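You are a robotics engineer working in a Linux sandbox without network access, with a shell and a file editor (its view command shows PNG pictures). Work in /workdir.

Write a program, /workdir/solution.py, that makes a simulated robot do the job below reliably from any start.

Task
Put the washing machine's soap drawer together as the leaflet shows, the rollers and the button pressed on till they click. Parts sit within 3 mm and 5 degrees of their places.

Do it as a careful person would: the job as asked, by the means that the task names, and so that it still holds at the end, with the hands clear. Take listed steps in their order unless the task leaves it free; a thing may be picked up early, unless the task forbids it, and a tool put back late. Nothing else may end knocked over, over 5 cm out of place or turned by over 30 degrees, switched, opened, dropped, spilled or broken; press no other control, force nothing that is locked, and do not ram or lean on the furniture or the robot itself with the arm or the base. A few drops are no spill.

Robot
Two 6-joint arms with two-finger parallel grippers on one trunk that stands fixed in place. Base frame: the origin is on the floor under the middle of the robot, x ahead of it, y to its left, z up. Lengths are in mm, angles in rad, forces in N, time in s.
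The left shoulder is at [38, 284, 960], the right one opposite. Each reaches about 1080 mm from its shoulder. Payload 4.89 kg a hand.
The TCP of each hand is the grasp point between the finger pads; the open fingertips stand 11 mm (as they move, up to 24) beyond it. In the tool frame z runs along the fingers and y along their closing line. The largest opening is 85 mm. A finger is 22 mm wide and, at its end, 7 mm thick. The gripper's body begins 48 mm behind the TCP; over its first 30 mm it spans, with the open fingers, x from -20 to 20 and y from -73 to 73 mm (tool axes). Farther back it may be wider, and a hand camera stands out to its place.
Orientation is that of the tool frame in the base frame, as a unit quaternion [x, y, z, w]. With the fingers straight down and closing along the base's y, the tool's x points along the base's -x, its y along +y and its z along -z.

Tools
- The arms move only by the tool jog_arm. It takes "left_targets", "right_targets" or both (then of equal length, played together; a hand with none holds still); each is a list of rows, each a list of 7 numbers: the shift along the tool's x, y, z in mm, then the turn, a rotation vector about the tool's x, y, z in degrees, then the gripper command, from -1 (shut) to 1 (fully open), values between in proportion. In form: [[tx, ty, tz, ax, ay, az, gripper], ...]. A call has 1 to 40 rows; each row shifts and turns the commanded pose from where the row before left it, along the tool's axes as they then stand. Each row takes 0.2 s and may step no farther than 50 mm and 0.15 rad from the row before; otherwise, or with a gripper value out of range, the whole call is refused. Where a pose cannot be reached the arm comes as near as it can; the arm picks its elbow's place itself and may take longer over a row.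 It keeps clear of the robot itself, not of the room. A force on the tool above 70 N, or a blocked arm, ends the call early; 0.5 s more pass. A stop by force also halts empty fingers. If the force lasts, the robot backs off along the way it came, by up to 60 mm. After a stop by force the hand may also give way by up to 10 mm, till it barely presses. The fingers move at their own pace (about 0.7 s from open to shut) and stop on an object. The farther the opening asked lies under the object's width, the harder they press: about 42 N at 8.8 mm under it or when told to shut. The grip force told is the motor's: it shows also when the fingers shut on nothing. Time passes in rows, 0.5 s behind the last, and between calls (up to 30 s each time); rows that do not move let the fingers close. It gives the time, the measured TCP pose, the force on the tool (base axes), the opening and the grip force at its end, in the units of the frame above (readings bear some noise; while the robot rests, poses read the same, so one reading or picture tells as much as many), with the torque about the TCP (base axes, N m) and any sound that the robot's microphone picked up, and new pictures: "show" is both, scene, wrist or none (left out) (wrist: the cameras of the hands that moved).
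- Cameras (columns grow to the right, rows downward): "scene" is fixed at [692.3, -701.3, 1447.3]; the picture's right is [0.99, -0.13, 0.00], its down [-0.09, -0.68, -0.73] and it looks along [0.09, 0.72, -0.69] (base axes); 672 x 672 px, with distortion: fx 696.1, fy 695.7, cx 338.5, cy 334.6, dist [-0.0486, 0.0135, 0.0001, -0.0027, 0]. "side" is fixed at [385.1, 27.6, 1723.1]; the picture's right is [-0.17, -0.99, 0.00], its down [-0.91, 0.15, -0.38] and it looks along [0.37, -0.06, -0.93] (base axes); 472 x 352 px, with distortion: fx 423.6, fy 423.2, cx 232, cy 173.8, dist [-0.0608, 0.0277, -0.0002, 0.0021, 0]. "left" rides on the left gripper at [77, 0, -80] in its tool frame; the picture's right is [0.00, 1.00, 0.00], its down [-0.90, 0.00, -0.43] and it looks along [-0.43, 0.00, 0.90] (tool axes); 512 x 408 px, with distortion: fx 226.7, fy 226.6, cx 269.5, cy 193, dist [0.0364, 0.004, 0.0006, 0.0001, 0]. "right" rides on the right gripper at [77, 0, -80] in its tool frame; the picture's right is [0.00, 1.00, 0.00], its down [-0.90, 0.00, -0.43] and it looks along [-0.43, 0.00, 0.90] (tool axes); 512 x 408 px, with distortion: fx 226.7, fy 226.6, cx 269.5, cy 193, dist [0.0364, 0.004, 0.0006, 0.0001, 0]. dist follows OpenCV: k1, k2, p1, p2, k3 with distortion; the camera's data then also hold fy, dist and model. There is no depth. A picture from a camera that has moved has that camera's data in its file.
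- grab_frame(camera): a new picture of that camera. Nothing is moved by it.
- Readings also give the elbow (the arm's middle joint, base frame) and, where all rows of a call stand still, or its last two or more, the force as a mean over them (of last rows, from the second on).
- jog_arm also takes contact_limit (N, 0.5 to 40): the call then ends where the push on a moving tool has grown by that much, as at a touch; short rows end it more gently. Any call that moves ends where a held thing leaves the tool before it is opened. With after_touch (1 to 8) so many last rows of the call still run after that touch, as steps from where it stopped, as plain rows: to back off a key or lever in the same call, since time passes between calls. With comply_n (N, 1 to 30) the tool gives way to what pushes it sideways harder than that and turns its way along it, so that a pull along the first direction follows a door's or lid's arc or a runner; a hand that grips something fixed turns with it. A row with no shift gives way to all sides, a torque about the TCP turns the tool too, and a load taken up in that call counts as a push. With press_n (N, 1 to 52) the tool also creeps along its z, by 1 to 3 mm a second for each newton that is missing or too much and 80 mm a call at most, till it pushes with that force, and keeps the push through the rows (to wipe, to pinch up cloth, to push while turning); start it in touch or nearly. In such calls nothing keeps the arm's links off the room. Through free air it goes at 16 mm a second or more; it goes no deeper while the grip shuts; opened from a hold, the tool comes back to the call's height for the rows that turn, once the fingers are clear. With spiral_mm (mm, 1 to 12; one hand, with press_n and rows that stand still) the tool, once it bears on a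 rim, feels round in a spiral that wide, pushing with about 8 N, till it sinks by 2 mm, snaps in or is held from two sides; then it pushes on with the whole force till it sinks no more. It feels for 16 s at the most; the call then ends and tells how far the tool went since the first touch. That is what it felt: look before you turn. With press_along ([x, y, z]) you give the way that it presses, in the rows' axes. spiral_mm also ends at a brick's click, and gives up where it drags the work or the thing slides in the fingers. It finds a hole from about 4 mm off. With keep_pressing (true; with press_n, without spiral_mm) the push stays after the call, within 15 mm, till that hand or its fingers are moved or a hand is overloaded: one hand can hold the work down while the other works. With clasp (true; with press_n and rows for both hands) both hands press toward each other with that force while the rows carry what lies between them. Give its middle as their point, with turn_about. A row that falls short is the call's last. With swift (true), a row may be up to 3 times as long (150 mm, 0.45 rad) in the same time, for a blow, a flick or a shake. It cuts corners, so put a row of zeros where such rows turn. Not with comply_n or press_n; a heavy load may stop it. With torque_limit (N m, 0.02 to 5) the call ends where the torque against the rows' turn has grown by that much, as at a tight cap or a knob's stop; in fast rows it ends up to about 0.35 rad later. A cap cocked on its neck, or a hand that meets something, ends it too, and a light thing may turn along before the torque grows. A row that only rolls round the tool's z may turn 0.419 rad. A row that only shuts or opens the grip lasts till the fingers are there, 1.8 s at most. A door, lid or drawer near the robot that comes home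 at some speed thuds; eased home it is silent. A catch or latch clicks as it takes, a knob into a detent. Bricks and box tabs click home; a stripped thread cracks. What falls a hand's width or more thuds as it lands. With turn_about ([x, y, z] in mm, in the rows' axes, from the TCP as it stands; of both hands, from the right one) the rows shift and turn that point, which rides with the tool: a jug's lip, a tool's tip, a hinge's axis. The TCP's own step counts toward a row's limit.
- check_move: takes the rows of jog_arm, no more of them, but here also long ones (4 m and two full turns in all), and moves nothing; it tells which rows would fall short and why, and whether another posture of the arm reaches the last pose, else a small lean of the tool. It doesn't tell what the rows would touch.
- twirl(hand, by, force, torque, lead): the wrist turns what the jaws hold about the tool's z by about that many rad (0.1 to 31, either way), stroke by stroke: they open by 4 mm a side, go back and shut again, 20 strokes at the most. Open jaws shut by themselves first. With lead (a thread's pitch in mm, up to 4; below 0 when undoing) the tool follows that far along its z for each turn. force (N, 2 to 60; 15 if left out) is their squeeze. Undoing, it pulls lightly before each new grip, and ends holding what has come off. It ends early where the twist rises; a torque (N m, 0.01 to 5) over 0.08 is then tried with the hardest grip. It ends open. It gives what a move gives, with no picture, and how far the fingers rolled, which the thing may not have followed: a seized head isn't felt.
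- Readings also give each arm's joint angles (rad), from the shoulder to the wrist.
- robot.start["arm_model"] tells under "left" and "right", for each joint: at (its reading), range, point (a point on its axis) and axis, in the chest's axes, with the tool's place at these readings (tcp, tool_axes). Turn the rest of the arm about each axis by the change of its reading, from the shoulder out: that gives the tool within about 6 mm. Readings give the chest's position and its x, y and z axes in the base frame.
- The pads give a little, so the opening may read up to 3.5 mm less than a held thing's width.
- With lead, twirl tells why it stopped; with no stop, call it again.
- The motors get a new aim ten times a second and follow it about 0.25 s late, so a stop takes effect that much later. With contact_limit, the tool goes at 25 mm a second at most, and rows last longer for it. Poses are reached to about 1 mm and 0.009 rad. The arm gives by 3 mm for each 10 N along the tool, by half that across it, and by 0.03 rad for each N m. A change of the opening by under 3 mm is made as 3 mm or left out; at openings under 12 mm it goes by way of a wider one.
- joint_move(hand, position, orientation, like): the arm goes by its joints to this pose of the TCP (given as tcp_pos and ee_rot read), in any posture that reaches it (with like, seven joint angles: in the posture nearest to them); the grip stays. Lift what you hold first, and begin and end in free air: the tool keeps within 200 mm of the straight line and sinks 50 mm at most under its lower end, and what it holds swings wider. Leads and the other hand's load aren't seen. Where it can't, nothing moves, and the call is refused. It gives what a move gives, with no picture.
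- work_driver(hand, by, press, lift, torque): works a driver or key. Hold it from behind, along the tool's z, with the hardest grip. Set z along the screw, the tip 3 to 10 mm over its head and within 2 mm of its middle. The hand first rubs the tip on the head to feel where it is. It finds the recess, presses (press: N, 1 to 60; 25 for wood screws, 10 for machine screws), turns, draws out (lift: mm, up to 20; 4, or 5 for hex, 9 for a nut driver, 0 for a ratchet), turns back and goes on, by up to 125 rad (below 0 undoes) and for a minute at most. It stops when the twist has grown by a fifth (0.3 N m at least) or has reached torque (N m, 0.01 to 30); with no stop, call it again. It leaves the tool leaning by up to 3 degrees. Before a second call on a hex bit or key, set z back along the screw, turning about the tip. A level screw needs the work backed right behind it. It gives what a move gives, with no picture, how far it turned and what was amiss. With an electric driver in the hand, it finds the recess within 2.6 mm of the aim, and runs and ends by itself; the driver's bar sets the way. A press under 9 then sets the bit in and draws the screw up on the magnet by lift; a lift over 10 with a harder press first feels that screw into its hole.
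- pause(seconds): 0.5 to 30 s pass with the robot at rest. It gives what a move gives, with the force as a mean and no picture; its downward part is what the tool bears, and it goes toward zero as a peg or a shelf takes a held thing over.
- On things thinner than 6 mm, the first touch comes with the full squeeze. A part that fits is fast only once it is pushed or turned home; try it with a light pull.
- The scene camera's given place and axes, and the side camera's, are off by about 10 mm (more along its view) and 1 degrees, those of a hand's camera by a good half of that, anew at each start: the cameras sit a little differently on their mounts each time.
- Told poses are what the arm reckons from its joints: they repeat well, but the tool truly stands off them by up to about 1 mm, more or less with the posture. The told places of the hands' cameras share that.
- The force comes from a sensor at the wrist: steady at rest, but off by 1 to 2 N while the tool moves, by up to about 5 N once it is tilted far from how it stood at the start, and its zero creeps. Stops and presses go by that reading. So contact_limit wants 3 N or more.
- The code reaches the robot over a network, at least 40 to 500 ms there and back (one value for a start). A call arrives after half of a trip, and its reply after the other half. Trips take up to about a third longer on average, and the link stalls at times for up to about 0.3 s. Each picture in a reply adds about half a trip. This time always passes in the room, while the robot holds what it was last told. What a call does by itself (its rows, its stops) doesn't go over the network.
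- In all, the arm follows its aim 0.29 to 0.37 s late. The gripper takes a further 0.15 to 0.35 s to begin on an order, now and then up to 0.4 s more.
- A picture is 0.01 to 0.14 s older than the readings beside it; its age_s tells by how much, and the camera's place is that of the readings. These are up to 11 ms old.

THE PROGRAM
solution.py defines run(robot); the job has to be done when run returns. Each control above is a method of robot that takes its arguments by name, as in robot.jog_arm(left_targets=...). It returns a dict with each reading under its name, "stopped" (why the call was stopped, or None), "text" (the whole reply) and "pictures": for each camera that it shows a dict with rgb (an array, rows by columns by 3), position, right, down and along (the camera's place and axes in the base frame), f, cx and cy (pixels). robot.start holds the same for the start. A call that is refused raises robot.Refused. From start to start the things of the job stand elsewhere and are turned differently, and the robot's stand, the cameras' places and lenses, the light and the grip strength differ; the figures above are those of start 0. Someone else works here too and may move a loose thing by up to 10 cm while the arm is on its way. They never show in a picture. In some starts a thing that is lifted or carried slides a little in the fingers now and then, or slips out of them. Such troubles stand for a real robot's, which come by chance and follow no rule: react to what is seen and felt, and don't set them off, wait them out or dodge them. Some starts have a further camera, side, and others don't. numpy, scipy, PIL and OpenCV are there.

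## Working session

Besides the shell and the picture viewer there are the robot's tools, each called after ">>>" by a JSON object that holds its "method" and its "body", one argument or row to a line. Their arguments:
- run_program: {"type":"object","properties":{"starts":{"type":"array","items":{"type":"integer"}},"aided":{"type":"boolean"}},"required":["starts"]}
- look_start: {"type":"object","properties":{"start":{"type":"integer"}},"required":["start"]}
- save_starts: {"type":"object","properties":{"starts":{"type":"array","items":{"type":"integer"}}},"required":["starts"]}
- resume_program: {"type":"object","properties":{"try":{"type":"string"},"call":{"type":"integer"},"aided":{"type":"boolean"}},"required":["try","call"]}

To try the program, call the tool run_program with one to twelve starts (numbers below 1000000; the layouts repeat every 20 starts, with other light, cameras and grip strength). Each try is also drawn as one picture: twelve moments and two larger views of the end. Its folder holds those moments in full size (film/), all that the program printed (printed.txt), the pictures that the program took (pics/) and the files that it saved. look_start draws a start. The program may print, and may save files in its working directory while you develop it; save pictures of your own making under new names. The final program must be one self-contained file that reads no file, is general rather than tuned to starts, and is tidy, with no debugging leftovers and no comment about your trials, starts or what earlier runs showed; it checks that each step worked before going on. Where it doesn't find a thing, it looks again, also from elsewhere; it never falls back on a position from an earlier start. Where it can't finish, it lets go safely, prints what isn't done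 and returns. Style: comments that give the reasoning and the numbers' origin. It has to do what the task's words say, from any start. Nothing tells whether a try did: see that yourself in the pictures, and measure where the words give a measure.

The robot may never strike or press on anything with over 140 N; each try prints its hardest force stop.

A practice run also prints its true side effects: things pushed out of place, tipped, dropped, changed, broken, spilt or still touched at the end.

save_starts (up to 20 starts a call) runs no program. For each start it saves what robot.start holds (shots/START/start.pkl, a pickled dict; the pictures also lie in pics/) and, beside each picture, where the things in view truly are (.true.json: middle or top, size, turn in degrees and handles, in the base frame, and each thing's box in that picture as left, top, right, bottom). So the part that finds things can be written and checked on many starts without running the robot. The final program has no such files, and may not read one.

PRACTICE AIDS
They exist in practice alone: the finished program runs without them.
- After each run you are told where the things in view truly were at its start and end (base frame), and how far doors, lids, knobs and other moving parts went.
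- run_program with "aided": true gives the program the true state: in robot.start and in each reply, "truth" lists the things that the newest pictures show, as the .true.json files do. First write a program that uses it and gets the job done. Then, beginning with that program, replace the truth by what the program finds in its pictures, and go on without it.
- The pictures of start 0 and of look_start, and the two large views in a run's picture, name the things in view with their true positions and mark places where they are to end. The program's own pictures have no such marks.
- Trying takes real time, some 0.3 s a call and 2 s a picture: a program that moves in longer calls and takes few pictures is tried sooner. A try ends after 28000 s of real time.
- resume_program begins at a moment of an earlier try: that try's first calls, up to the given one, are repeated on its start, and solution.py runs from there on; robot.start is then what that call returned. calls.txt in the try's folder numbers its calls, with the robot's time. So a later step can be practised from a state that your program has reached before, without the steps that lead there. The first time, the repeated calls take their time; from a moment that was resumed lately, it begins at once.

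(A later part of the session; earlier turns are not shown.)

```bash
cd /workdir && cat src/h_job.py
```

```text
# ---------------------------------------------------------------------------
# The job
# ---------------------------------------------------------------------------

ATTEMPTS = 9
HARDEST_PUSH = 57.0  # N: push fits take 45 at most, and the robot stops by itself at 70
# Millimetres aside for one try after another that ends on a rim; the tightest fits leave under 1 mm of play.
OFFSETS = ((0, 0), (0, 0), (1, 0), (-1, 0), (0, 1), (0, -1), (1.2, 1.2), (-1.2, -1.2), (1.2, -1.2), (-1.2, 1.2))


class Load:
    """A thing in a hand. held is its pose in the tool frame, origin the pose that it was taken from."""

    def __init__(self, thing, plan):
        self.thing, self.hand, self.width = thing, plan.hand, plan.width
        self.origin = thing.pose @ plan.turn
        # Shutting pads centre and square the thing, but leave it where it is within their plane.
        missed = step_between(np.eye(4), inv(self.hand.tool) @ self.origin @ plan.grasp, np.zeros(3))
        self.held = self.taken = nudged(inv(plan.grasp), missed * [1, 0, 1, 0, 1, 0], np.zeros(3))

    @property
    def pose(self):
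        return self.hand.tool @ self.held

    @property
    def corners(self):
        return apply(self.held, self.thing.shape.corners)

    @property
    def is_held(self):
        """The pads give by up to 3.5 mm; on nothing they shut further."""
        return max(self.width - 4.5, 1.5) < self.hand.width < self.width + 1.5

    def check(self):
        if not self.is_held:
            raise Trouble("it is not in the fingers")

    def tool_for(self, pose):
        return pose @ inv(self.held)

    def look(self, *poses, **options):
        """Takes a picture like Hand.look, and finds in it how the thing sits in the fingers now."""
        view = self.hand.look(*poses, **options)
        self.check()
        pads = np.array([0, 0, tip_of(self.width) - 4])
        down = unit(-view.tool[2, :3] * [1, 0, 1])
        axes = view.tool[:3, :3] @ np.c_[np.cross(Y, down), Y, down]

        def fit_from(slide, pitch, sigma):
            # Between flat pads a thing can only slide in their plane and pitch about the closing line.
            guess = view.tool @ nudged(self.taken, np.r_[slide * down, 0, pitch, 0], pads)
            pose = Fit(self.thing.shape, guess, [view], sigma, axes=axes).pose
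            return closeness(self.thing.shape, pose, view), inv(view.tool) @ pose

        score, held = fit_from(0, 0, (0.4, 0.4, 0.5, 0.3, 0.3, 0.3))
        if score < 0.88:
            # Freer fits score up to 0.1 better by chance alone; after a real slide they gain twice that.
            better, slid = max((fit_from(slide, pitch, (1, 0.4, 2, 0.4, 3, 0.4))
                                for slide in (-4, 0, 4, 8) for pitch in range(-12, 13, 6)), key=lambda fit: fit[0])
            note("   other", better - score, step_between(self.taken, slid, apply(inv(self.taken), pads)))
            if better > score + 0.12:
                note("SLID")
                score, held = better, slid
                self.taken = slid
        note("held", score, step_between(self.taken, held, apply(inv(self.taken), pads)), view.width)
        self.held = held
        view.in_the_way.append((self.thing.shape, view.tool @ self.held, 0.5))
        return view


class Job(Bench):

    def __init__(self, robot):
        super().__init__(robot)
        self.load = None

    def take(self, thing, plan):
        """Looks at the thing from close by, twice, and shuts the fingers on it."""
        hand, grasp = plan.hand, plan.turn @ plan.grasp
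        self.use(hand)
        hand.opening = OPEN
        # The pads come down within their own plane.
        goal = thing.pose @ grasp
        upward = UP - goal[2, 1] * goal[:3, 1]
        upward /= upward[2]
        rise = apply(thing.pose, thing.shape.corners)[:, 2].max() + 30 - goal[2, 3]
        while clearance(shift(*rise * upward) @ goal, OPEN, self.obstacles(thing), hand.table) < 5:
            rise += 5
        far = hand.viewing(apply(goal, [0, 0, tip_of(plan.width)]), goal, hand.table + 125, slant=14)
        views = []
        for pose in (shift(0, 0, 40) @ shift(*rise * upward) @ goal if thing.astray else far, None):
            pose = hand.within_reach(shift(*rise * upward) @ thing.pose @ grasp if pose is None else pose)
            views.append(hand.look(*self.travel(hand, pose)))
            self.confirm(thing, views)
        goal, hand.opening = thing.pose @ grasp, plan.width + 2 * GAP
        hand.move(shift(*rise * upward) @ goal, rest=3)
        if hand.move(goal, speed=25, contact_limit=5) and hand.tool[2, 3] > goal[2, 3] + 2:
            note("met", step_between(goal, hand.tool, np.zeros(3)), hand.force)
            beyond = box((-11, 11), (hand.width / 2, hand.width / 2 + 7), tip_of(hand.width) + np.array([0, 20]))
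            self.snags.append((thing.pose[:3, 3], Shape(mirrored(beyond)), hand.tool))
            raise Trouble("the fingers met something")
        hand.grip(plan.width - 10)
        note("gripped", hand.width, hand.force, step_between(goal, hand.tool, np.zeros(3)))
        self.load = Load(thing, plan)
        self.load.check()
        thing.astray = True
        return self.load

    def confirm(self, thing, views):
        """Refines the thing's pose, provided that the newest picture shows it where it was."""
        newest = self.fit(thing, thing.pose, views[-1:])
        note("confirm", newest.merit, newest.quality, newest.count, newest.pose)
        moved = np.linalg.norm((newest.pose - thing.pose)[:2, 3])
        if newest.merit < (0.3 if thing.astray else 0.42) or len(views) > 1 and moved > 2.5:
            raise Trouble("it is not where it was")
        self.set_pose(thing, self.fit(thing, newest.pose, views).pose if len(views) > 1 else newest.pose)

    def lift(self, load):
        hand = load.hand
        height = hand.table + CLEAR - lowest(load.thing.shape, load.pose)
        hand.rise(20, speed=50)
        load.look(hand.within_reach(shift(z=height - 20) @ hand.aim))

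    def let_go(self):
        load, self.load = self.load, None
        load.hand.relax()
        load.thing.pose = load.pose
        load.hand.grip(max(load.width, load.hand.width) + 2 * GAP)
        load.hand.rise(45)

    def set_down(self, load, pose):
        hand, goal = load.hand, load.tool_for(pose)
        if np.linalg.norm(hand.aim[:3, 3] - goal[:3, 3]) > 4:
            load.look(*self.travel(hand, shift(z=25) @ goal, load.corners))
            hand.move(shift(z=22) @ load.tool_for(pose), speed=40)
            hand.move(shift(z=-2) @ load.tool_for(pose), speed=15, contact_limit=4)
        load.thing.astray = not load.is_held or tilt_of(pose) > 5 or lowest(load.thing.shape, pose) > hand.table + 8
        self.let_go()

    def turn_for(self, load, pose, spare=0):
        """Which way round to put the load in this pose, as it is held now, and how far above it to let go."""
        cost, like, short = best_turn(load.hand, load.thing, pose, inv(load.held), (load.width + 2 * GAP, load.width),
                                      self.obstacles(load.thing), spare, margin=0)
        note("seat", cost, short)
        if like is None:
            raise Trouble("it can't be put there as it is held")
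        return like, short

    def free_hands(self):
        """After trouble: puts back what hangs in a hand, lets go of what stands, and takes the hands straight up."""
        load = self.load
        if load and load.is_held and load.thing is not self.shell and not load.thing.is_in_line(load.pose):
            self.set_down(load, load.origin)
        elif load:
            self.let_go()
        for hand in self.hands:
            if hand.aim[2, 3] < hand.table + CLEAR + 30:
                hand.rise(hand.table + CLEAR + 35 - hand.aim[2, 3])

    def draw_shell_nearer(self):
        """Slides the shell 4 cm toward the robot if its far end is hard to reach.

        That is so where the pins take fingers pitched by over 16 degrees, or the panel a stretched arm.
        """
        panel = self.parts[-1]
        note("reach", [plan_press(self, part)[0].cost for part in self.parts if part.clicks])
        if (max(plan_press(self, part)[0].cost for part in self.parts if part.clicks) < 2.3
                and (panel.pose is None or plan_move(self, panel, panel.pose, panel.home).cost < AWKWARD)):
            return
        others = self.obstacles(self.shell)

        def room(pose):
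            return min([8] + [-shape.depth(apply(inv(other) @ pose, SHELL.points)).max() for shape, other in others])

        for _ in range(2):
            goal = max((shift(-40, y) @ self.shell.pose for y in (0, 10, -10)), key=room)
            plan = plan_move(self, self.shell, self.shell.pose, goal)
            note("draw", room(goal), goal, plan.cost)
            if not plan.hand or room(goal) < 2:
                return
            load = None
            try:
                load = self.take(self.shell, plan)
                load.hand.move(load.tool_for(goal), speed=25, contact_limit=15)
            except Trouble as trouble:
                print("shell: %s" % trouble)
            self.free_hands()
            self.find_shell(plan.hand)
            if load:
                return

    def share_out(self, part):
        """Of two like parts that are still loose, gives each seat the one that is easier to bring there."""
        def effort(which):
            return min(plan_move(self, which, which.pose, which.home).cost, 2 * AWKWARD)

        for twin in self.parts:
            if twin is not part and part.is_like(twin) and twin.pose is not None and not twin.fitted and not part.astray:
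                before = effort(part) + effort(twin)
                part.pose, twin.pose = twin.pose, part.pose
                if effort(part) + effort(twin) >= before:
                    part.pose, twin.pose = twin.pose, part.pose

    def line_up(self, load, seat):
        """Brings the part over its seat and looks from two heights. Returns whether the shell is there."""
        part, hand = load.thing, load.hand

        def over(height):
            return hand.within_reach(load.tool_for(shift(z=height) @ part.host.pose @ seat))

        high = max(part.entry + 15, hand.table + CLEAR - part.home[2, 3])
        if not self.refit_shell([load.look(*self.travel(hand, over(high), load.corners))]):
            return False
        view = load.look(over(part.entry + 5), speed=25, contact_limit=6)
        if hand.reply["stopped"]:
            view = load.look(shift(z=10) @ hand.aim, speed=40)
        if not self.refit_shell([view]):
            return False
        if part.host is not self.shell:
            fit = Fit(part.host.shape, part.host.pose, [view], (1, 1, 0.3, 0.1, 0.1, 1.5), (3, 2), self.solids(part.host, part))
            note("host", fit.quality, fit.count, inv(self.shell.pose) @ fit.pose)
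            if fit.quality > 0.5:
                self.set_pose(part.host, fit.pose)
        return True

    def lower(self, load, goal, short):
        """Lowers the part toward the goal and pushes it in. Returns whether it got past the rims."""
        part, hand = load.thing, load.hand

        def height():
            return load.pose[2, 3] - goal[2, 3]

        hand.move(load.tool_for(shift(z=max(height(), part.entry + 4)) @ goal), speed=25, rest=3)
        idle, clicks = hand.force, hand.clicks
        touched = hand.move(load.tool_for(shift(z=short or -2) @ goal), speed=15, contact_limit=6)
        note("lowered", touched, inv(goal) @ load.pose, hand.force - idle, hand.reply["stopped"])
        load.check()
        if height() > part.guided:
            hand.push(idle, part.probe, lambda: height() < part.guided)
        if height() > max(part.guided, short + 1) and not self.is_wedged(hand, idle):
            note("on a rim", inv(goal) @ load.pose)
            hand.rise(part.entry + 5 - height(), speed=40)
            return False
        if touched or not short:
            hand.push(idle, part.firm, lambda: height() < (short or -1.5) or hand.clicks > clicks)
        note("pushed", inv(goal) @ load.pose)
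        part.clicked = hand.clicks > clicks
        return True

    def is_wedged(self, hand, idle):
        """Whether the held part sticks in the shell. If so, the shell's weight (3 N) is felt on a slight lift."""
        hand.relax()
        hand.move(shift(z=3.5) @ hand.aim, speed=20, rest=3)
        wedged = hand.force[2] - idle[2] < -1.9
        note("wedged?", hand.force - idle)
        if wedged:
            hand.move(shift(z=-3.5) @ hand.aim, speed=20, rest=1)
        return wedged

    def place(self, load):
        part, hand = load.thing, load.hand
        for offset in OFFSETS:
            like, short = self.turn_for(load, part.home, part.spare)
            if not self.line_up(load, part.seat @ like):
                self.find_shell(hand)
            elif self.lower(load, shift(*offset) @ part.home @ like, short):
                self.let_go()
                part.fitted = True
                return
        raise Trouble("it does not go in")

    def inspect(self, part, hand):
        """Looks at a fitted part from two sides. Returns how far it stands above its seat."""
        self.use(hand)
        hand.opening = OPEN
        middle = apply(part.home, part.shape.middle)
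        views = [hand.look(*self.travel(hand, hand.viewing(middle, hand.aim, hand.table + 130, slant=slant)))
                 for slant in (32, 5)]
        if not self.refit_shell(views):
            self.find_shell(hand)
            raise Trouble("the shell was moved")
        height = part.pose[2, 3] - part.home[2, 3]
        fit = max((Fit(part.shape, shift(z=z) @ part.home, views, (2, 2, 4, 3, 3, 3), (6, 3, 2), self.solids(part))
                   for z in sorted({0, round(max(height, 0)), *range(5, part.entry, 5)})),
                  key=lambda fit: fit.quality - 0.003 * abs(fit.pose[2, 3] - part.home[2, 3]))
        colour = colour_match(part.shape, part.colour, fit.pose, views, self.solids(part))
        note("inspect", fit.quality, colour, fit.count, step_between(part.home, fit.pose, part.shape.middle))
        if fit.quality < 0.45 or colour < 0.3 or not part.is_in_line(fit.pose):
            part.fitted = False
            raise Trouble("it is not on its seat")
        part.pose = fit.pose
        return step_between(part.home, fit.pose, part.shape.middle)[2]

    def touch(self, hand, goal):
        """Sets the fingertips down on something that is about at the goal. Returns the idle force."""
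        hand.move(shift(z=hand.aim[2, 3] - goal[2, 3]) @ goal, rest=3)
        idle = hand.force
        if not hand.move(shift(z=-5) @ goal, speed=17, contact_limit=4):
            raise Trouble("the fingertips found nothing to press on")
        note("touch", hand.name, goal, hand.tool[2, 3] - goal[2, 3])
        return idle

    def press(self, part):
        """Presses the part home from above with the fingertips. Returns the hand and the height that it felt."""
        plan, hold = plan_press(self, part)
        hand = plan.hand
        if not hand:
            raise Trouble("it can't be reached")
        self.use(hand)
        hand.opening = 0
        view = hand.look(*self.travel(hand, shift(z=max(part.entry + 10, 30)) @ part.home @ plan.turn @ plan.grasp))
        if not self.refit_shell([view]):
            self.find_shell(hand)
            raise Trouble("the shell was moved")
        if hold:
            wall = self.shell.pose @ hold.grasp
            hold.hand.opening = 0
            hold.hand.move(*self.travel(hold.hand, shift(z=30) @ wall))
            hold.hand.push(self.touch(hold.hand, wall), 7, lambda: hold.hand.tool[2, 3] < wall[2, 3] - 3)
        goal, clicks = part.home @ plan.turn @ plan.grasp, hand.clicks
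        idle = self.touch(hand, goal)

        def height():
            return hand.tool[2, 3] - goal[2, 3]

        if part.clicks:
            hand.push(idle, HARDEST_PUSH, lambda: height() < -3 or hand.clicks > clicks)
            part.clicked = hand.clicks > clicks or hand.force[2] - idle[2] > HARDEST_PUSH and height() < 0.8
        else:
            hand.push(idle, HARDEST_PUSH, lambda: height() < 0.6)
            hand.push(idle, min(hand.force[2] - idle[2] + 8, HARDEST_PUSH), lambda: height() < -2)
        felt = height()
        note("pressed", felt, hand.force - idle, hand.clicks - clicks)
        hand.relax()
        hand.rise(40)
        return hand, felt

    def see_home(self, part, hand):
        """Checks a part that has been put in, and presses on it if it stands high or has not clicked."""
        height = self.inspect(part, hand)
        if height > 1.8 or part.clicks and not part.clicked:
            hand, felt = self.press(part)
            height = self.inspect(part, hand)
            # The touch gauges the height better than the camera does.
            if felt > 2 or height > 3.5 or part.clicks and not part.clicked:
                raise Trouble("it is not home")

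    def fit_in(self, part):
        """Puts the part in and sees it home. After trouble it looks how things stand and goes on from there."""
        hand, part.done = self.nearest_hand(part.home[:3, 3]), False
        for attempt in range(ATTEMPTS):
            try:
                self.free_hands()
                if not part.fitted and (attempt or part.pose is None):
                    if not self.look_for(part):
                        print("%s: it was not found" % part.name)
                        break
                    part.fitted = part.is_in_line(part.pose)
                if not part.fitted:
                    self.share_out(part)
                    plan, stopover = plan_way(self, part)
                    note("=====", part.name, plan.hand.name, plan.cost, plan.grasp, stopover)
                    hand, load = plan.hand, self.take(part, plan)
                    self.lift(load)
                    if stopover is not None:
                        self.set_down(load, stopover @ self.turn_for(load, shift(z=3) @ stopover)[0])
                        continue
                    self.place(load)
                self.see_home(part, hand)
                part.done = True
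                return
            except Trouble as trouble:
                print("%s: %s" % (part.name, trouble))
                note("TROUBLE", part.name, trouble)
        raise Trouble("gave up on the " + part.name)

    def look_over(self):
        """Looks at the whole drawer once more. A part that no longer shows on its seat is seen to again."""
        views = self.look_at(apply(self.shell.pose, SHELL.middle), 160)
        if not self.refit_shell(views):
            self.find_shell(views[0].hand)
        # The covers hide the inserts and the tubes, and can only lie right if those do.
        for part in self.parts:
            if part.shape not in (INSERT, TUBE):
                fit = Fit(part.shape, part.home, views, (2, 2, 3, 3, 3, 3), (4, 3, 2), self.solids(part))
                note("over", part.name, fit.quality, fit.count, step_between(part.home, fit.pose, part.shape.middle))
                if fit.quality < 0.45 or fit.pose[2, 3] > part.home[2, 3] + 4 or not part.is_in_line(fit.pose):
                    self.fit_in(part)

    def assemble(self):
        self.survey()
        self.draw_shell_nearer()
        for part in self.parts:
            self.fit_in(part)
        self.look_over()

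    def withdraw(self):
        """Ends with empty hands, well clear of the bench."""
        for _ in range(3):
            try:
                self.free_hands()
                for hand in self.hands:
                    self.park(hand)
                return
            except Trouble as trouble:
                print(trouble)


def run(robot):
    job = Job(robot)
    try:
        job.assemble()
    except Trouble as trouble:
        print("Stopped: %s." % trouble)
    job.withdraw()
    missing = [part.name for part in job.parts if not part.done]
    print("Not done: %s." % ", ".join(missing) if missing else "The soap drawer is put together.")
```

```bash
cd /workdir && cat dbg.py exp6.py exp9.py ed.py chk.py; ls runs
```

```text
# ---- development only ----
import pickle, time
np.set_printoptions(precision=2, suppress=True, linewidth=220)
def _f(a):
    if isinstance(a, np.ndarray) and a.shape == (4, 4):
        if a[2, 2] < -0.3: return '<%.1f %.1f %.1f yaw %.1f lean %s>' % (*a[:3, 3], yaw_of(turn(*-lean_of(a)) @ a @ DOWN), lean_of(a)[:2].round(1))
        return '<%.2f %.2f %.2f yaw %.2f rv %s>' % (*a[:3, 3], yaw_of(a), rotvec(a @ turn(0, 0, -yaw_of(a)))[:2])
    if isinstance(a, (float, np.floating)): return '%.2f' % a
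    if isinstance(a, (tuple, list)): return '(' + ' '.join(_f(b) for b in a) + ')'
    return str(a)
VIEWS = []
LOG = open("log.txt", "w")
def note(*a):
    if a: print('[%d]' % (len(VIEWS) - 1), *[_f(b) for b in a], file=LOG, flush=True)
_vi = View.__init__
def _init(self, picture, hand, tool, width):
    _vi(self, picture, hand, tool, width)
    self.index = len(VIEWS)
    VIEWS.append(dict(picture, hand=hand.name, tcp=tool[:3, 3].copy(), R=tool[:3, :3].copy(), w=width, mount=hand.mount.copy(),
                      truth=hand.reply.get('truth') if hasattr(hand, 'reply') else None))
View.__init__ = _init
def dump(**extra): pickle.dump(dict(views=VIEWS, **extra), open('D.pkl', 'wb'))
class Counting:
    def __init__(s, robot): s._r = robot; s.n = 0; s.start = robot.start; s.Refused = robot.Refused
    def __getattr__(s, name):
        f = getattr(s._r, name)
        def call(*a, **k):
            s.n += 1; return f(*a, **k)
        return call
STATES = {}
def checkpoint(b, tag):
    n = b.hands[0].robot.n
    STATES[n] = dict(tag=tag, hands=[{k: getattr(h, k) for k in ('mount', 'table', 'aim', 'opening')} for h in b.hands], shell=b.shell.pose,
                     parts=[(p.pose, p.fitted) for p in b.parts], trays=b.trays)
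    STATES[n]['holders'] = [p for s, p in b.holders]
    STATES[n]['trays'] = [(s.corners.max(0)[:2], p) for s, p in b.trays]
    note('checkpoint', n, tag); pickle.dump(STATES, open('S.pkl', 'wb'))
def restore(b, run, n):
    s = pickle.load(open('/workdir/runs/%s/S.pkl' % run, 'rb'))[n]
    for h, d in zip(b.hands, s['hands']): h.__dict__.update(d)
    b.shell.pose = s['shell']; b.trays = [(tray(*c), p) for c, p in s['trays']]
    for p, (pose, f) in zip(b.parts, s['parts']): p.pose, p.fitted = pose, f
    b.hands[0].robot.n = n; b.holders = [(HOLDER, p) for p in s.get('holders', [])]
    for p in b.parts: p.done = p.astray = p.clicked = p.fitted
_ll = Load.look
def _look(self, *a, **k):
    v = _ll(self, *a, **k)
    VIEWS[-1]['belief'] = (self.thing.name, v.tool @ self.held, self.taken)
    return v
Load.look = _look
RESUME=None
_run=run;_fit=Job.fit_in;_init0=Job.__init__;_draw=Job.draw_shell_nearer;_over=Job.look_over;_survey=Job.survey
JOB=[]
def _i(self,robot): _init0(self,robot);JOB.append(self)
def _fi(self,p):
    if RESUME and p.done and not getattr(self,'over',0): return
    checkpoint(self,p.name);_fit(self,p)
def _d(self):
    self.s0=self.shell.pose
    if RESUME and any(p.fitted for p in self.parts): return
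    checkpoint(self,'draw');_draw(self)
def _o(self): self.over=1;checkpoint(self,'end');_over(self)
Job.__init__=_i;Job.fit_in=_fi;Job.draw_shell_nearer=_d;Job.look_over=_o
if RESUME: Job.survey=lambda self: restore(self,*RESUME)
def run(robot):
    t0=time.time()
    try: _run(Counting(robot))
    finally:
        b=JOB[0];dump(mounts={h.name:h.mount for h in b.hands},shell=b.shell.pose,shell0=getattr(b,'s0',None))
    print('real',round(time.time()-t0),'cpu',round(time.process_time()),'views',len(VIEWS))
# induced drops, then the real recovery
SHARE=0.45
_place=Job.place;DROP={};RES=[]
def _pl(self,load):
    p,hand=load.thing,load.hand
    if DROP.pop(p.name,None):
        like,_=self.turn_for(load,p.home,p.spare)
        high=max(p.entry+15,hand.table+CLEAR-p.home[2,3])
        goal=hand.within_reach(load.tool_for(shift(z=high)@p.home@like))
        rows=hand.rows(self.travel(hand,goal,load.corners),SPEED)
        n=int(min(RNG.uniform(0,1.2),1)*len(rows))
        hand.opening=min(OPEN,load.width+14)
        rows=(rows+[hand.row()]*2)[:n+2]
        for r in rows[max(n-2,0):]: r[6]=2*hand.opening/OPEN-1
        hand.jog(rows);hand.jog([hand.row()]*3)
        note('DROP',p.name,load.pose,n,len(rows));RES.append(p.name)
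        raise Trouble('dropped on purpose')
    _place(self,load)
Job.place=_pl
_ff=Job.find_fallen
def _f2(self,part,place):
    self.nf=getattr(self,'nf',0)+1
    if self.nf>9: return None
    r=_ff(self,part,place);T=[(t['centre'],t['tilt']) for t in VIEWS[-1]['truth'] or [] if t['name']==TN[self.parts.index(part)]]
    note('   truth',T);return r
Job.find_fallen=_f2
TN=['pink bleach insert','blue softener insert','white siphon tube','white siphon tube','pink bleach cover','blue softener cover','grey prewash comb','blue liquid flap','black guide roller','black guide roller','orange release button','white front panel']
def run(robot):
    global RNG
    b=Job(Counting(robot));t0=time.time()
    RNG=np.random.default_rng(int(robot.start['pictures']['scene']['rgb'].astype(int).sum()))
    for p in b.parts: DROP[p.name]=RNG.random()<SHARE
    try:
        b.survey();b.draw_shell_nearer()
        for p in b.parts:
            if p.host is not b.shell and not p.host.done: continue
            checkpoint(b,p.name);b.nf=0;t1=time.time()
            try: b.fit_in(p)
            except Trouble as e: print(e)
            if p.name in RES: print('RESULT',p.name,p.done,round(time.time()-t1),'s')
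        b.look_over() if all(p.done for p in b.parts) else 0
    except Trouble as e: print('TROUBLE',e)
    finally: dump(mounts={h.name:h.mount for h in b.hands},shell=b.shell.pose)
    b.withdraw()
    print('real',round(time.time()-t0),'not done',[p.name for p in b.parts if not p.done])
def sub(path, old, new, count=1):
    s=open(path).read()
    assert s.count(old)==count, (path, old, s.count(old))
    open(path,'w').write(s.replace(old,new))
def between(path, start, end, new):
    s=open(path).read()
    assert s.count(start)==1, (start, s.count(start))
    a=s.index(start); b=s.index(end,a) if end else len(s)
    open(path,'w').write(s[:a]+new+s[b:])
import pickle,sys,glob,numpy as np
seat={'blue softener insert':[(-50,0,766)],'pink bleach insert':[(36.5,0,766)],'white siphon tube':[(-50,0,780),(36.5,0,780)],'blue softener cover':[(-50,0,788.5)],'pink bleach cover':[(36.5,0,788.5)],
'blue liquid flap':[(32,50.4,772)],'grey prewash comb':[(-18,-50.4,772)],'white front panel':[(-114,0,774)],'black guide roller':[(93,92,769.6),(93,-92,769.6)],'orange release button':[(90,0,784)]}
for r in sorted(glob.glob(f'runs/{sys.argv[1]}*')):
    D=pickle.load(open(r+'/D.pkl','rb'));T=D['views'][-1]['truth']
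    if not T: continue
    sh=[t for t in T if 'shell' in t['name']]
    if not sh: print(r,'no shell');continue
    sh=sh[0];a=np.radians(sh['yaw']+90)
    if D.get('shell') is not None: a=np.arctan2(D['shell'][1,0],D['shell'][0,0])
    R=np.array([[np.cos(a),np.sin(a)],[-np.sin(a),np.cos(a)]]);s=''
    for t in T:
        if t['name'] in seat:
            p=np.r_[R@(np.array(t['centre'][:2])-sh['centre'][:2]),t['centre'][2]]
            e=min((p-np.array(q) for q in seat[t['name']]),key=np.linalg.norm)
            s+=' %s%.1f/%d'%(''.join(w[0] for w in t['name'].split()),np.linalg.norm(e),t['tilt'])
    print(r[5:],s)
002_start2
003_start0
004_start12
005_start12
006_start1
006_start15
006_start9
007_start12
008_start12
009_start12
010_start12
011_start12
012_start12
013_start12
014_start103
014_start104
014_start109
014_start118
015_start103
016_start100
016_start101
016_start102
016_start105
016_start106
016_start107
016_start108
016_start110
016_start111
016_start123
017_start101
017_start110
017_start111
017_start123
018_start112
018_start113
018_start114
018_start115
018_start116
018_start117
018_start119
018_start121
018_start124
018_start129
018_start130
018_start138
019_start119
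019_start129
019_start149
019_start158
020_start2000
020_start2101
020_start2202
020_start2303
020_start2404
020_start2505
020_start2606
020_start2707
020_start2808
020_start2910
020_start3014
020_start3115
021_start0
021_start1
021_start106
021_start111
021_start12
021_start15
021_start2
021_start4
022_start200
022_start201
022_start203
022_start205
```

```bash
cd /workdir && cat t18.py t24.py dr.py dr2.py dev.py p2.sh; for r in runs/022*; do echo == $r; cat $r/printed.txt | head -40; done
```

```text
from dr2 import *
mod=int(sys.argv[1]);rem=int(sys.argv[2]);only=list(map(int,sys.argv[3:]))
_c=candidates;G=[]
def candidates(*a,**k):
    t0=time.time();G[:]=_c(*a,**k);G.append(time.time()-t0);return G[:-1]
import dev;dev.candidates=candidates
for n,b,part,views,d,pose in cases2(lambda n:n%mod==rem and (not only or n in only)):
    t0=time.time();near=d['near'].copy()
    if pose is not None:
        off=apply(pose,part.shape.middle)[:2]-near[:2,3];near[:2,3]+=off-np.clip(off,-100,100)
    for v in views: v.explain(b.solids(part)+b.trays+b.holders)
    fits=b.search_fallen(part,views,around(near,130))
    dt='%.0f/%.0fs'%(G.pop(),time.time()-t0)
    if not fits: print(n,part.name[:12],'none');continue
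    if pose is None: print(n,part.name[:12],'GONE best %.2f'%fits[0].merit,dt,flush=True);continue
    es=[perr(part,f.pose,pose) for f in fits];ok=[e[0]<3 and e[1]<12 for e in es]
    right=max([f.merit for f,o in zip(fits,ok) if o],default=0);wrong=max([f.merit for f,o in zip(fits,ok) if not o],default=0)
    far=max([f.merit for f,e in zip(fits,es) if e[0]>25],default=0)
    ge=[perr(part,g,pose) for g in G];place=[i for i,e in enumerate(ge) if e[0]<15];good=[i for i,e in enumerate(ge) if e[0]<8 and e[1]<30]
    o=b.fit_freely(part,pose,views)
    print(n,part.name[:12],'OK ' if ok[0] and right>0 else 'BAD','tilt %.0f'%tilt_of(pose),'err %.1f %.0f'%es[0],'right %.2f wrong %.2f far %.2f'%(right,wrong,far),'oracle %.2f q %.2f c %.2f n %d'%(o.merit,o.quality,o.colour,o.count),'place',place[:1],'good',good[:1],dt,flush=True)
from dr2 import *
mod=int(sys.argv[1]);rem=int(sys.argv[2]);only=list(map(int,sys.argv[3:]))
import dev;N=[]
def note(*a): N.append(a[1:])
dev.note=note
for n,b,part,views,d,pose in cases2(lambda n:n%mod==rem and (not only or n in only) and n in ORC):
    pose=pose@turn(z=math.degrees(math.atan2(pose[2,1],pose[2,0]))*(part.fold==ROUND))
    part.pose=pose;s='%d %s z%.0f tilt %.0f:'%(n,part.name[:12],apply(pose,part.shape.middle)[2],tilt_of(pose))
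    if part.host.pose is None or part.host is not b.shell and not part.host.fitted: part.host,part.seat=b.shell,part.host.seat@part.seat
    for leg in range(4):
        t0=time.time();N=[]
        if part.is_in_line(part.pose): s+=' inline';break
        try: plan,spot=plan_way(b,part)
        except Trouble as e: s+=' FAIL %s %.0fs'%(N,time.time()-t0);break
        t=part.pose@plan.turn@plan.grasp
        s+=' [%s c%.1f w%d lean %.0f -> %s %.0fs]'%(plan.hand.name[0],plan.cost,plan.width,180-tilt_of(t),'seat' if spot is None else '%.0f'%tilt_of(spot),time.time()-t0)
        if spot is None or tilt_of(spot)<=part.rocks+1 and leg>=0 and tilt_of(part.pose)>15: break
        part.pose=spot
    print(s,flush=True)
from dev import *
NAMES=['pink bleach insert','blue softener insert','white siphon tube','white siphon tube','pink bleach cover','blue softener cover','grey prewash comb','blue liquid flap','black guide roller','black guide roller','orange release button','white front panel']
def cases(prefix='021'):
    for r in sorted(glob.glob(f'/workdir/runs/{prefix}*')):
        run=r.split('/')[-1];D=pickle.load(open(r+'/D.pkl','rb'))
        fr=FakeRobot();fr.start=pickle.load(open(f'/workdir/shots/{int(run.split("start")[1])%20}/start.pkl','rb'))
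        for d in D['drops']:
            b=Job(fr);hs={h.name:h for h in b.hands}
            for n,h in hs.items(): h.mount=D['mounts'][n];h.table=d['table']
            b.shell.pose=d['shell'];b.trays=[(tray(*c),p) for c,p in d['trays']];b.holders=[(HOLDER,p) for p in d['holders']]
            for p,(pose,f) in zip(b.parts,d['parts']): p.pose,p.fitted=pose,f
            part=b.parts[d['k']];part.astray=True
            views=[mkview(D['views'][i],hs) for i in d['views']]
            T=[t for i in d['views'][::-1] for t in D['views'][i]['truth'] or [] if t['name']==NAMES[d['k']]]
            before=[t['centre'] for v in D['views'][:d['views'][0]-1] for t in v['truth'] or [] if t['name']==NAMES[d['k']]]
            T=[t for t in T if not any(np.abs(np.subtract(t['centre'],c)).max()<1.5 for c in before)] or T
            t=min(T,key=lambda t:np.linalg.norm(np.subtract(t['centre'][:2],d['near'][:2,3]))) if T else None
            yield run,b,part,views,d,t
if __name__=='__main__':
    ims=[]
    for n,(run,b,part,views,d,t) in enumerate(cases()):
        print(n,run[4:],part.name[:13],'%.2f'%d['share'],t and (t['centre'],'tilt',t['tilt'],'off %.0f'%np.linalg.norm(np.subtract(t['centre'][:2],d['near'][:2,3]))))
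        c=np.array(t['centre'] if t else np.r_[d['near'][:2,3],750.],float);v=views[1]
        q=v.project(c[None])[0];s=90 if part.shape is PANEL else 50
        im=cv2.resize(cv2.getRectSubPix(v.rgb[:,:,::-1].astype(np.uint8),(2*s,2*s),(float(np.clip(q[0],0,511)),float(np.clip(q[1],0,407)))),(200,200),interpolation=cv2.INTER_CUBIC)[::-1,::-1]
        ims.append(cv2.putText(np.ascontiguousarray(im),str(n),(3,18),0,0.6,(0,0,255),2))
    mont(ims,10,'/workdir/v/a.png')
from dr import *
ORC=pickle.load(open('/workdir/ORC.pkl','rb'))
def cases2(pick=lambda n:True):
    prev={};last=None
    for n,(run,b,part,views,d,t) in enumerate(cases()):
        if run!=last: prev={};last=run
        for k,p in prev.items(): b.parts[k].pose=p
        pose=ORC[n][0] if n in ORC else None
        if pose is not None: prev[d['k']]=pose
        if not pick(n): continue
        if not b.refit_shell(views):
            fits=[f for f in map(b.sight_shell,views) if f]
            if fits: b.set_pose(b.shell,max(fits,key=lambda f:f.quality).pose);b.refit_shell(views)
        yield n,b,part,views,d,pose
def perr(part,a,b):
    ax=lambda p:p[:3,2]
    ang=np.degrees(np.arccos(np.clip(ax(a)@ax(b),-1,1))) if part.fold==ROUND else min(np.linalg.norm(rotvec(a@l@inv(b))) for l in part.turns)
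    return np.linalg.norm(apply(a,part.shape.middle)-apply(b,part.shape.middle)),ang
import glob,pickle,sys,time,types
for f in sorted(glob.glob('/workdir/src/*.py')): exec(compile(open(f).read(),f,'exec'))
from mont import mont
np.set_printoptions(precision=2,suppress=True,linewidth=200)
class H:
    def __init__(s): s.mount=np.eye(4)
def mkview(p,hands):
    T=shift(*p['tcp']);T[:3,:3]=p['R'];return View(p,hands[p['hand']],T,p['w'])
def draw(view,items,s=2,crop=None,reach=2,hand=False):
    im=cv2.resize(view.rgb[:,:,::-1].clip(0,255).astype(np.uint8),None,fx=s,fy=s,interpolation=cv2.INTER_CUBIC)
    allp=[]
    for sh,pose in items:
        pts,ac,miss,h=measure_edges(sh,pose,view,reach,[o for o in items if o[1] is not pose])
        if not len(pts): continue
        for q,m,hh in zip(view.project(pts),miss,h):
            c=(0,255,0) if abs(m)<0.9 and hh>5 else (0,0,255);allp.append(q)
            cv2.circle(im,tuple(((q+0.5)*s-0.5).round().astype(int).tolist()),1,c,-1)
    if hand:
        sh=hand_shape(view.width)
        for q in view.project(apply(view.tool,sh.points[sh.edges_seen(apply(inv(view.tool),view.camera[:3,3]))])): cv2.circle(im,tuple(((q+0.5)*s-0.5).round().astype(int).tolist()),1,(0,255,255),-1)
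    if crop and allp:
        c=((np.min(allp,0)+np.max(allp,0))/2*s).astype(int);im=cv2.getRectSubPix(im,(crop,crop),(float(c[0]),float(c[1])))
    return np.ascontiguousarray(im[::-1,::-1])
def ps(T): return '(%.2f %.2f %.2f) yaw %.2f rv %s'%(*T[:3,3],yaw_of(T),rotvec(T@turn(0,0,-yaw_of(T)))[:2])
def note(*a): pass
class FakeRobot: pass
def load(run,start=0):
    D=pickle.load(open(f'/workdir/runs/{run}/D.pkl','rb'))
    r=FakeRobot();r.start=pickle.load(open(f'/workdir/shots/{start}/start.pkl','rb'))
    b=Bench(r);hs={h.name:h for h in b.hands}
    for n,h in hs.items(): h.mount=D['mounts'][n];h.table=739.9
    return b,[mkview(p,hs) for p in D['views']],D
#!/bin/bash
export OMP_NUM_THREADS=1 OPENBLAS_NUM_THREADS=1; s=$1; shift
python3 $s 2 0 "$@" > /tmp/o0 2>&1 &  python3 $s 2 1 "$@" > /tmp/o1 2>&1; wait; cat /tmp/o0 /tmp/o1 | sort -n
== runs/022_start200
pink insert: dropped on purpose
RESULT pink insert True 297 s
blue insert: dropped on purpose
RESULT blue insert True 259 s
blue cover: dropped on purpose
RESULT blue cover True 281 s
left roller: dropped on purpose
RESULT left roller True 302 s
button: dropped on purpose
RESULT button True 255 s
panel: dropped on purpose
panel: it is not where it was
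panel: it is not where it was
panel: it can't be reached
panel: it can't be reached
panel: it was not found
gave up on the panel
RESULT panel False 1017 s
real 2999 not done ['panel']
== runs/022_start201
pink insert: it is not where it was
pink insert: dropped on purpose
pink insert: it can't be reached
pink insert: it can't be reached
pink insert: it can't be reached
pink insert: it can't be reached
pink insert: it can't be reached
pink insert: it can't be reached
pink insert: it can't be reached
gave up on the pink insert
RESULT pink insert False 1329 s
blue insert: dropped on purpose
blue insert: it can't be reached
blue insert: it can't be put there as it is held
blue insert: it can't be reached
blue insert: it can't be reached
blue insert: it can't be put there as it is held
blue insert: it can't be put there as it is held
blue insert: it can't be reached
blue insert: it can't be reached
gave up on the blue insert
RESULT blue insert False 1321 s
left roller: dropped on purpose
RESULT left roller True 189 s
right roller: dropped on purpose
RESULT right roller True 209 s
button: dropped on purpose
RESULT button True 154 s
panel: dropped on purpose
RESULT panel True 440 s
real 3965 not done ['pink insert', 'blue insert', 'tube in the pink insert', 'tube in the blue insert', 'pink cover', 'blue cover']
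== runs/022_start203
left roller: dropped on purpose
left roller: it is not where it was
left roller: it is not where it was
left roller: it is not where it was
RESULT left roller True 1033 s
real 2087 not done []
== runs/022_start205
tube in the blue insert: dropped on purpose
RESULT tube in the blue insert True 207 s
comb: dropped on purpose
comb: the left hand did not get there: stopped in row 3 (left hand): the held thing left the tool; the commanded pose is now the measured one
RESULT comb True 653 s
flap: dropped on purpose
RESULT flap True 232 s
right roller: dropped on purpose
right roller: the right hand did not get there: stopped in row 13 (right hand): the held thing left the tool; the commanded pose is now the measured one
right roller: the left hand did not get there: stopped in row 2 (left hand): the held thing left the tool; the commanded pose is now the measured one
right roller: it can't be reached
right roller: it can't be reached
right roller: it can't be reached
right roller: it can't be reached
right roller: it can't be reached
right roller: it was not found
gave up on the right roller
RESULT right roller False 1234 s
button: dropped on purpose
RESULT button True 209 s
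real 3292 not done ['right roller']
```

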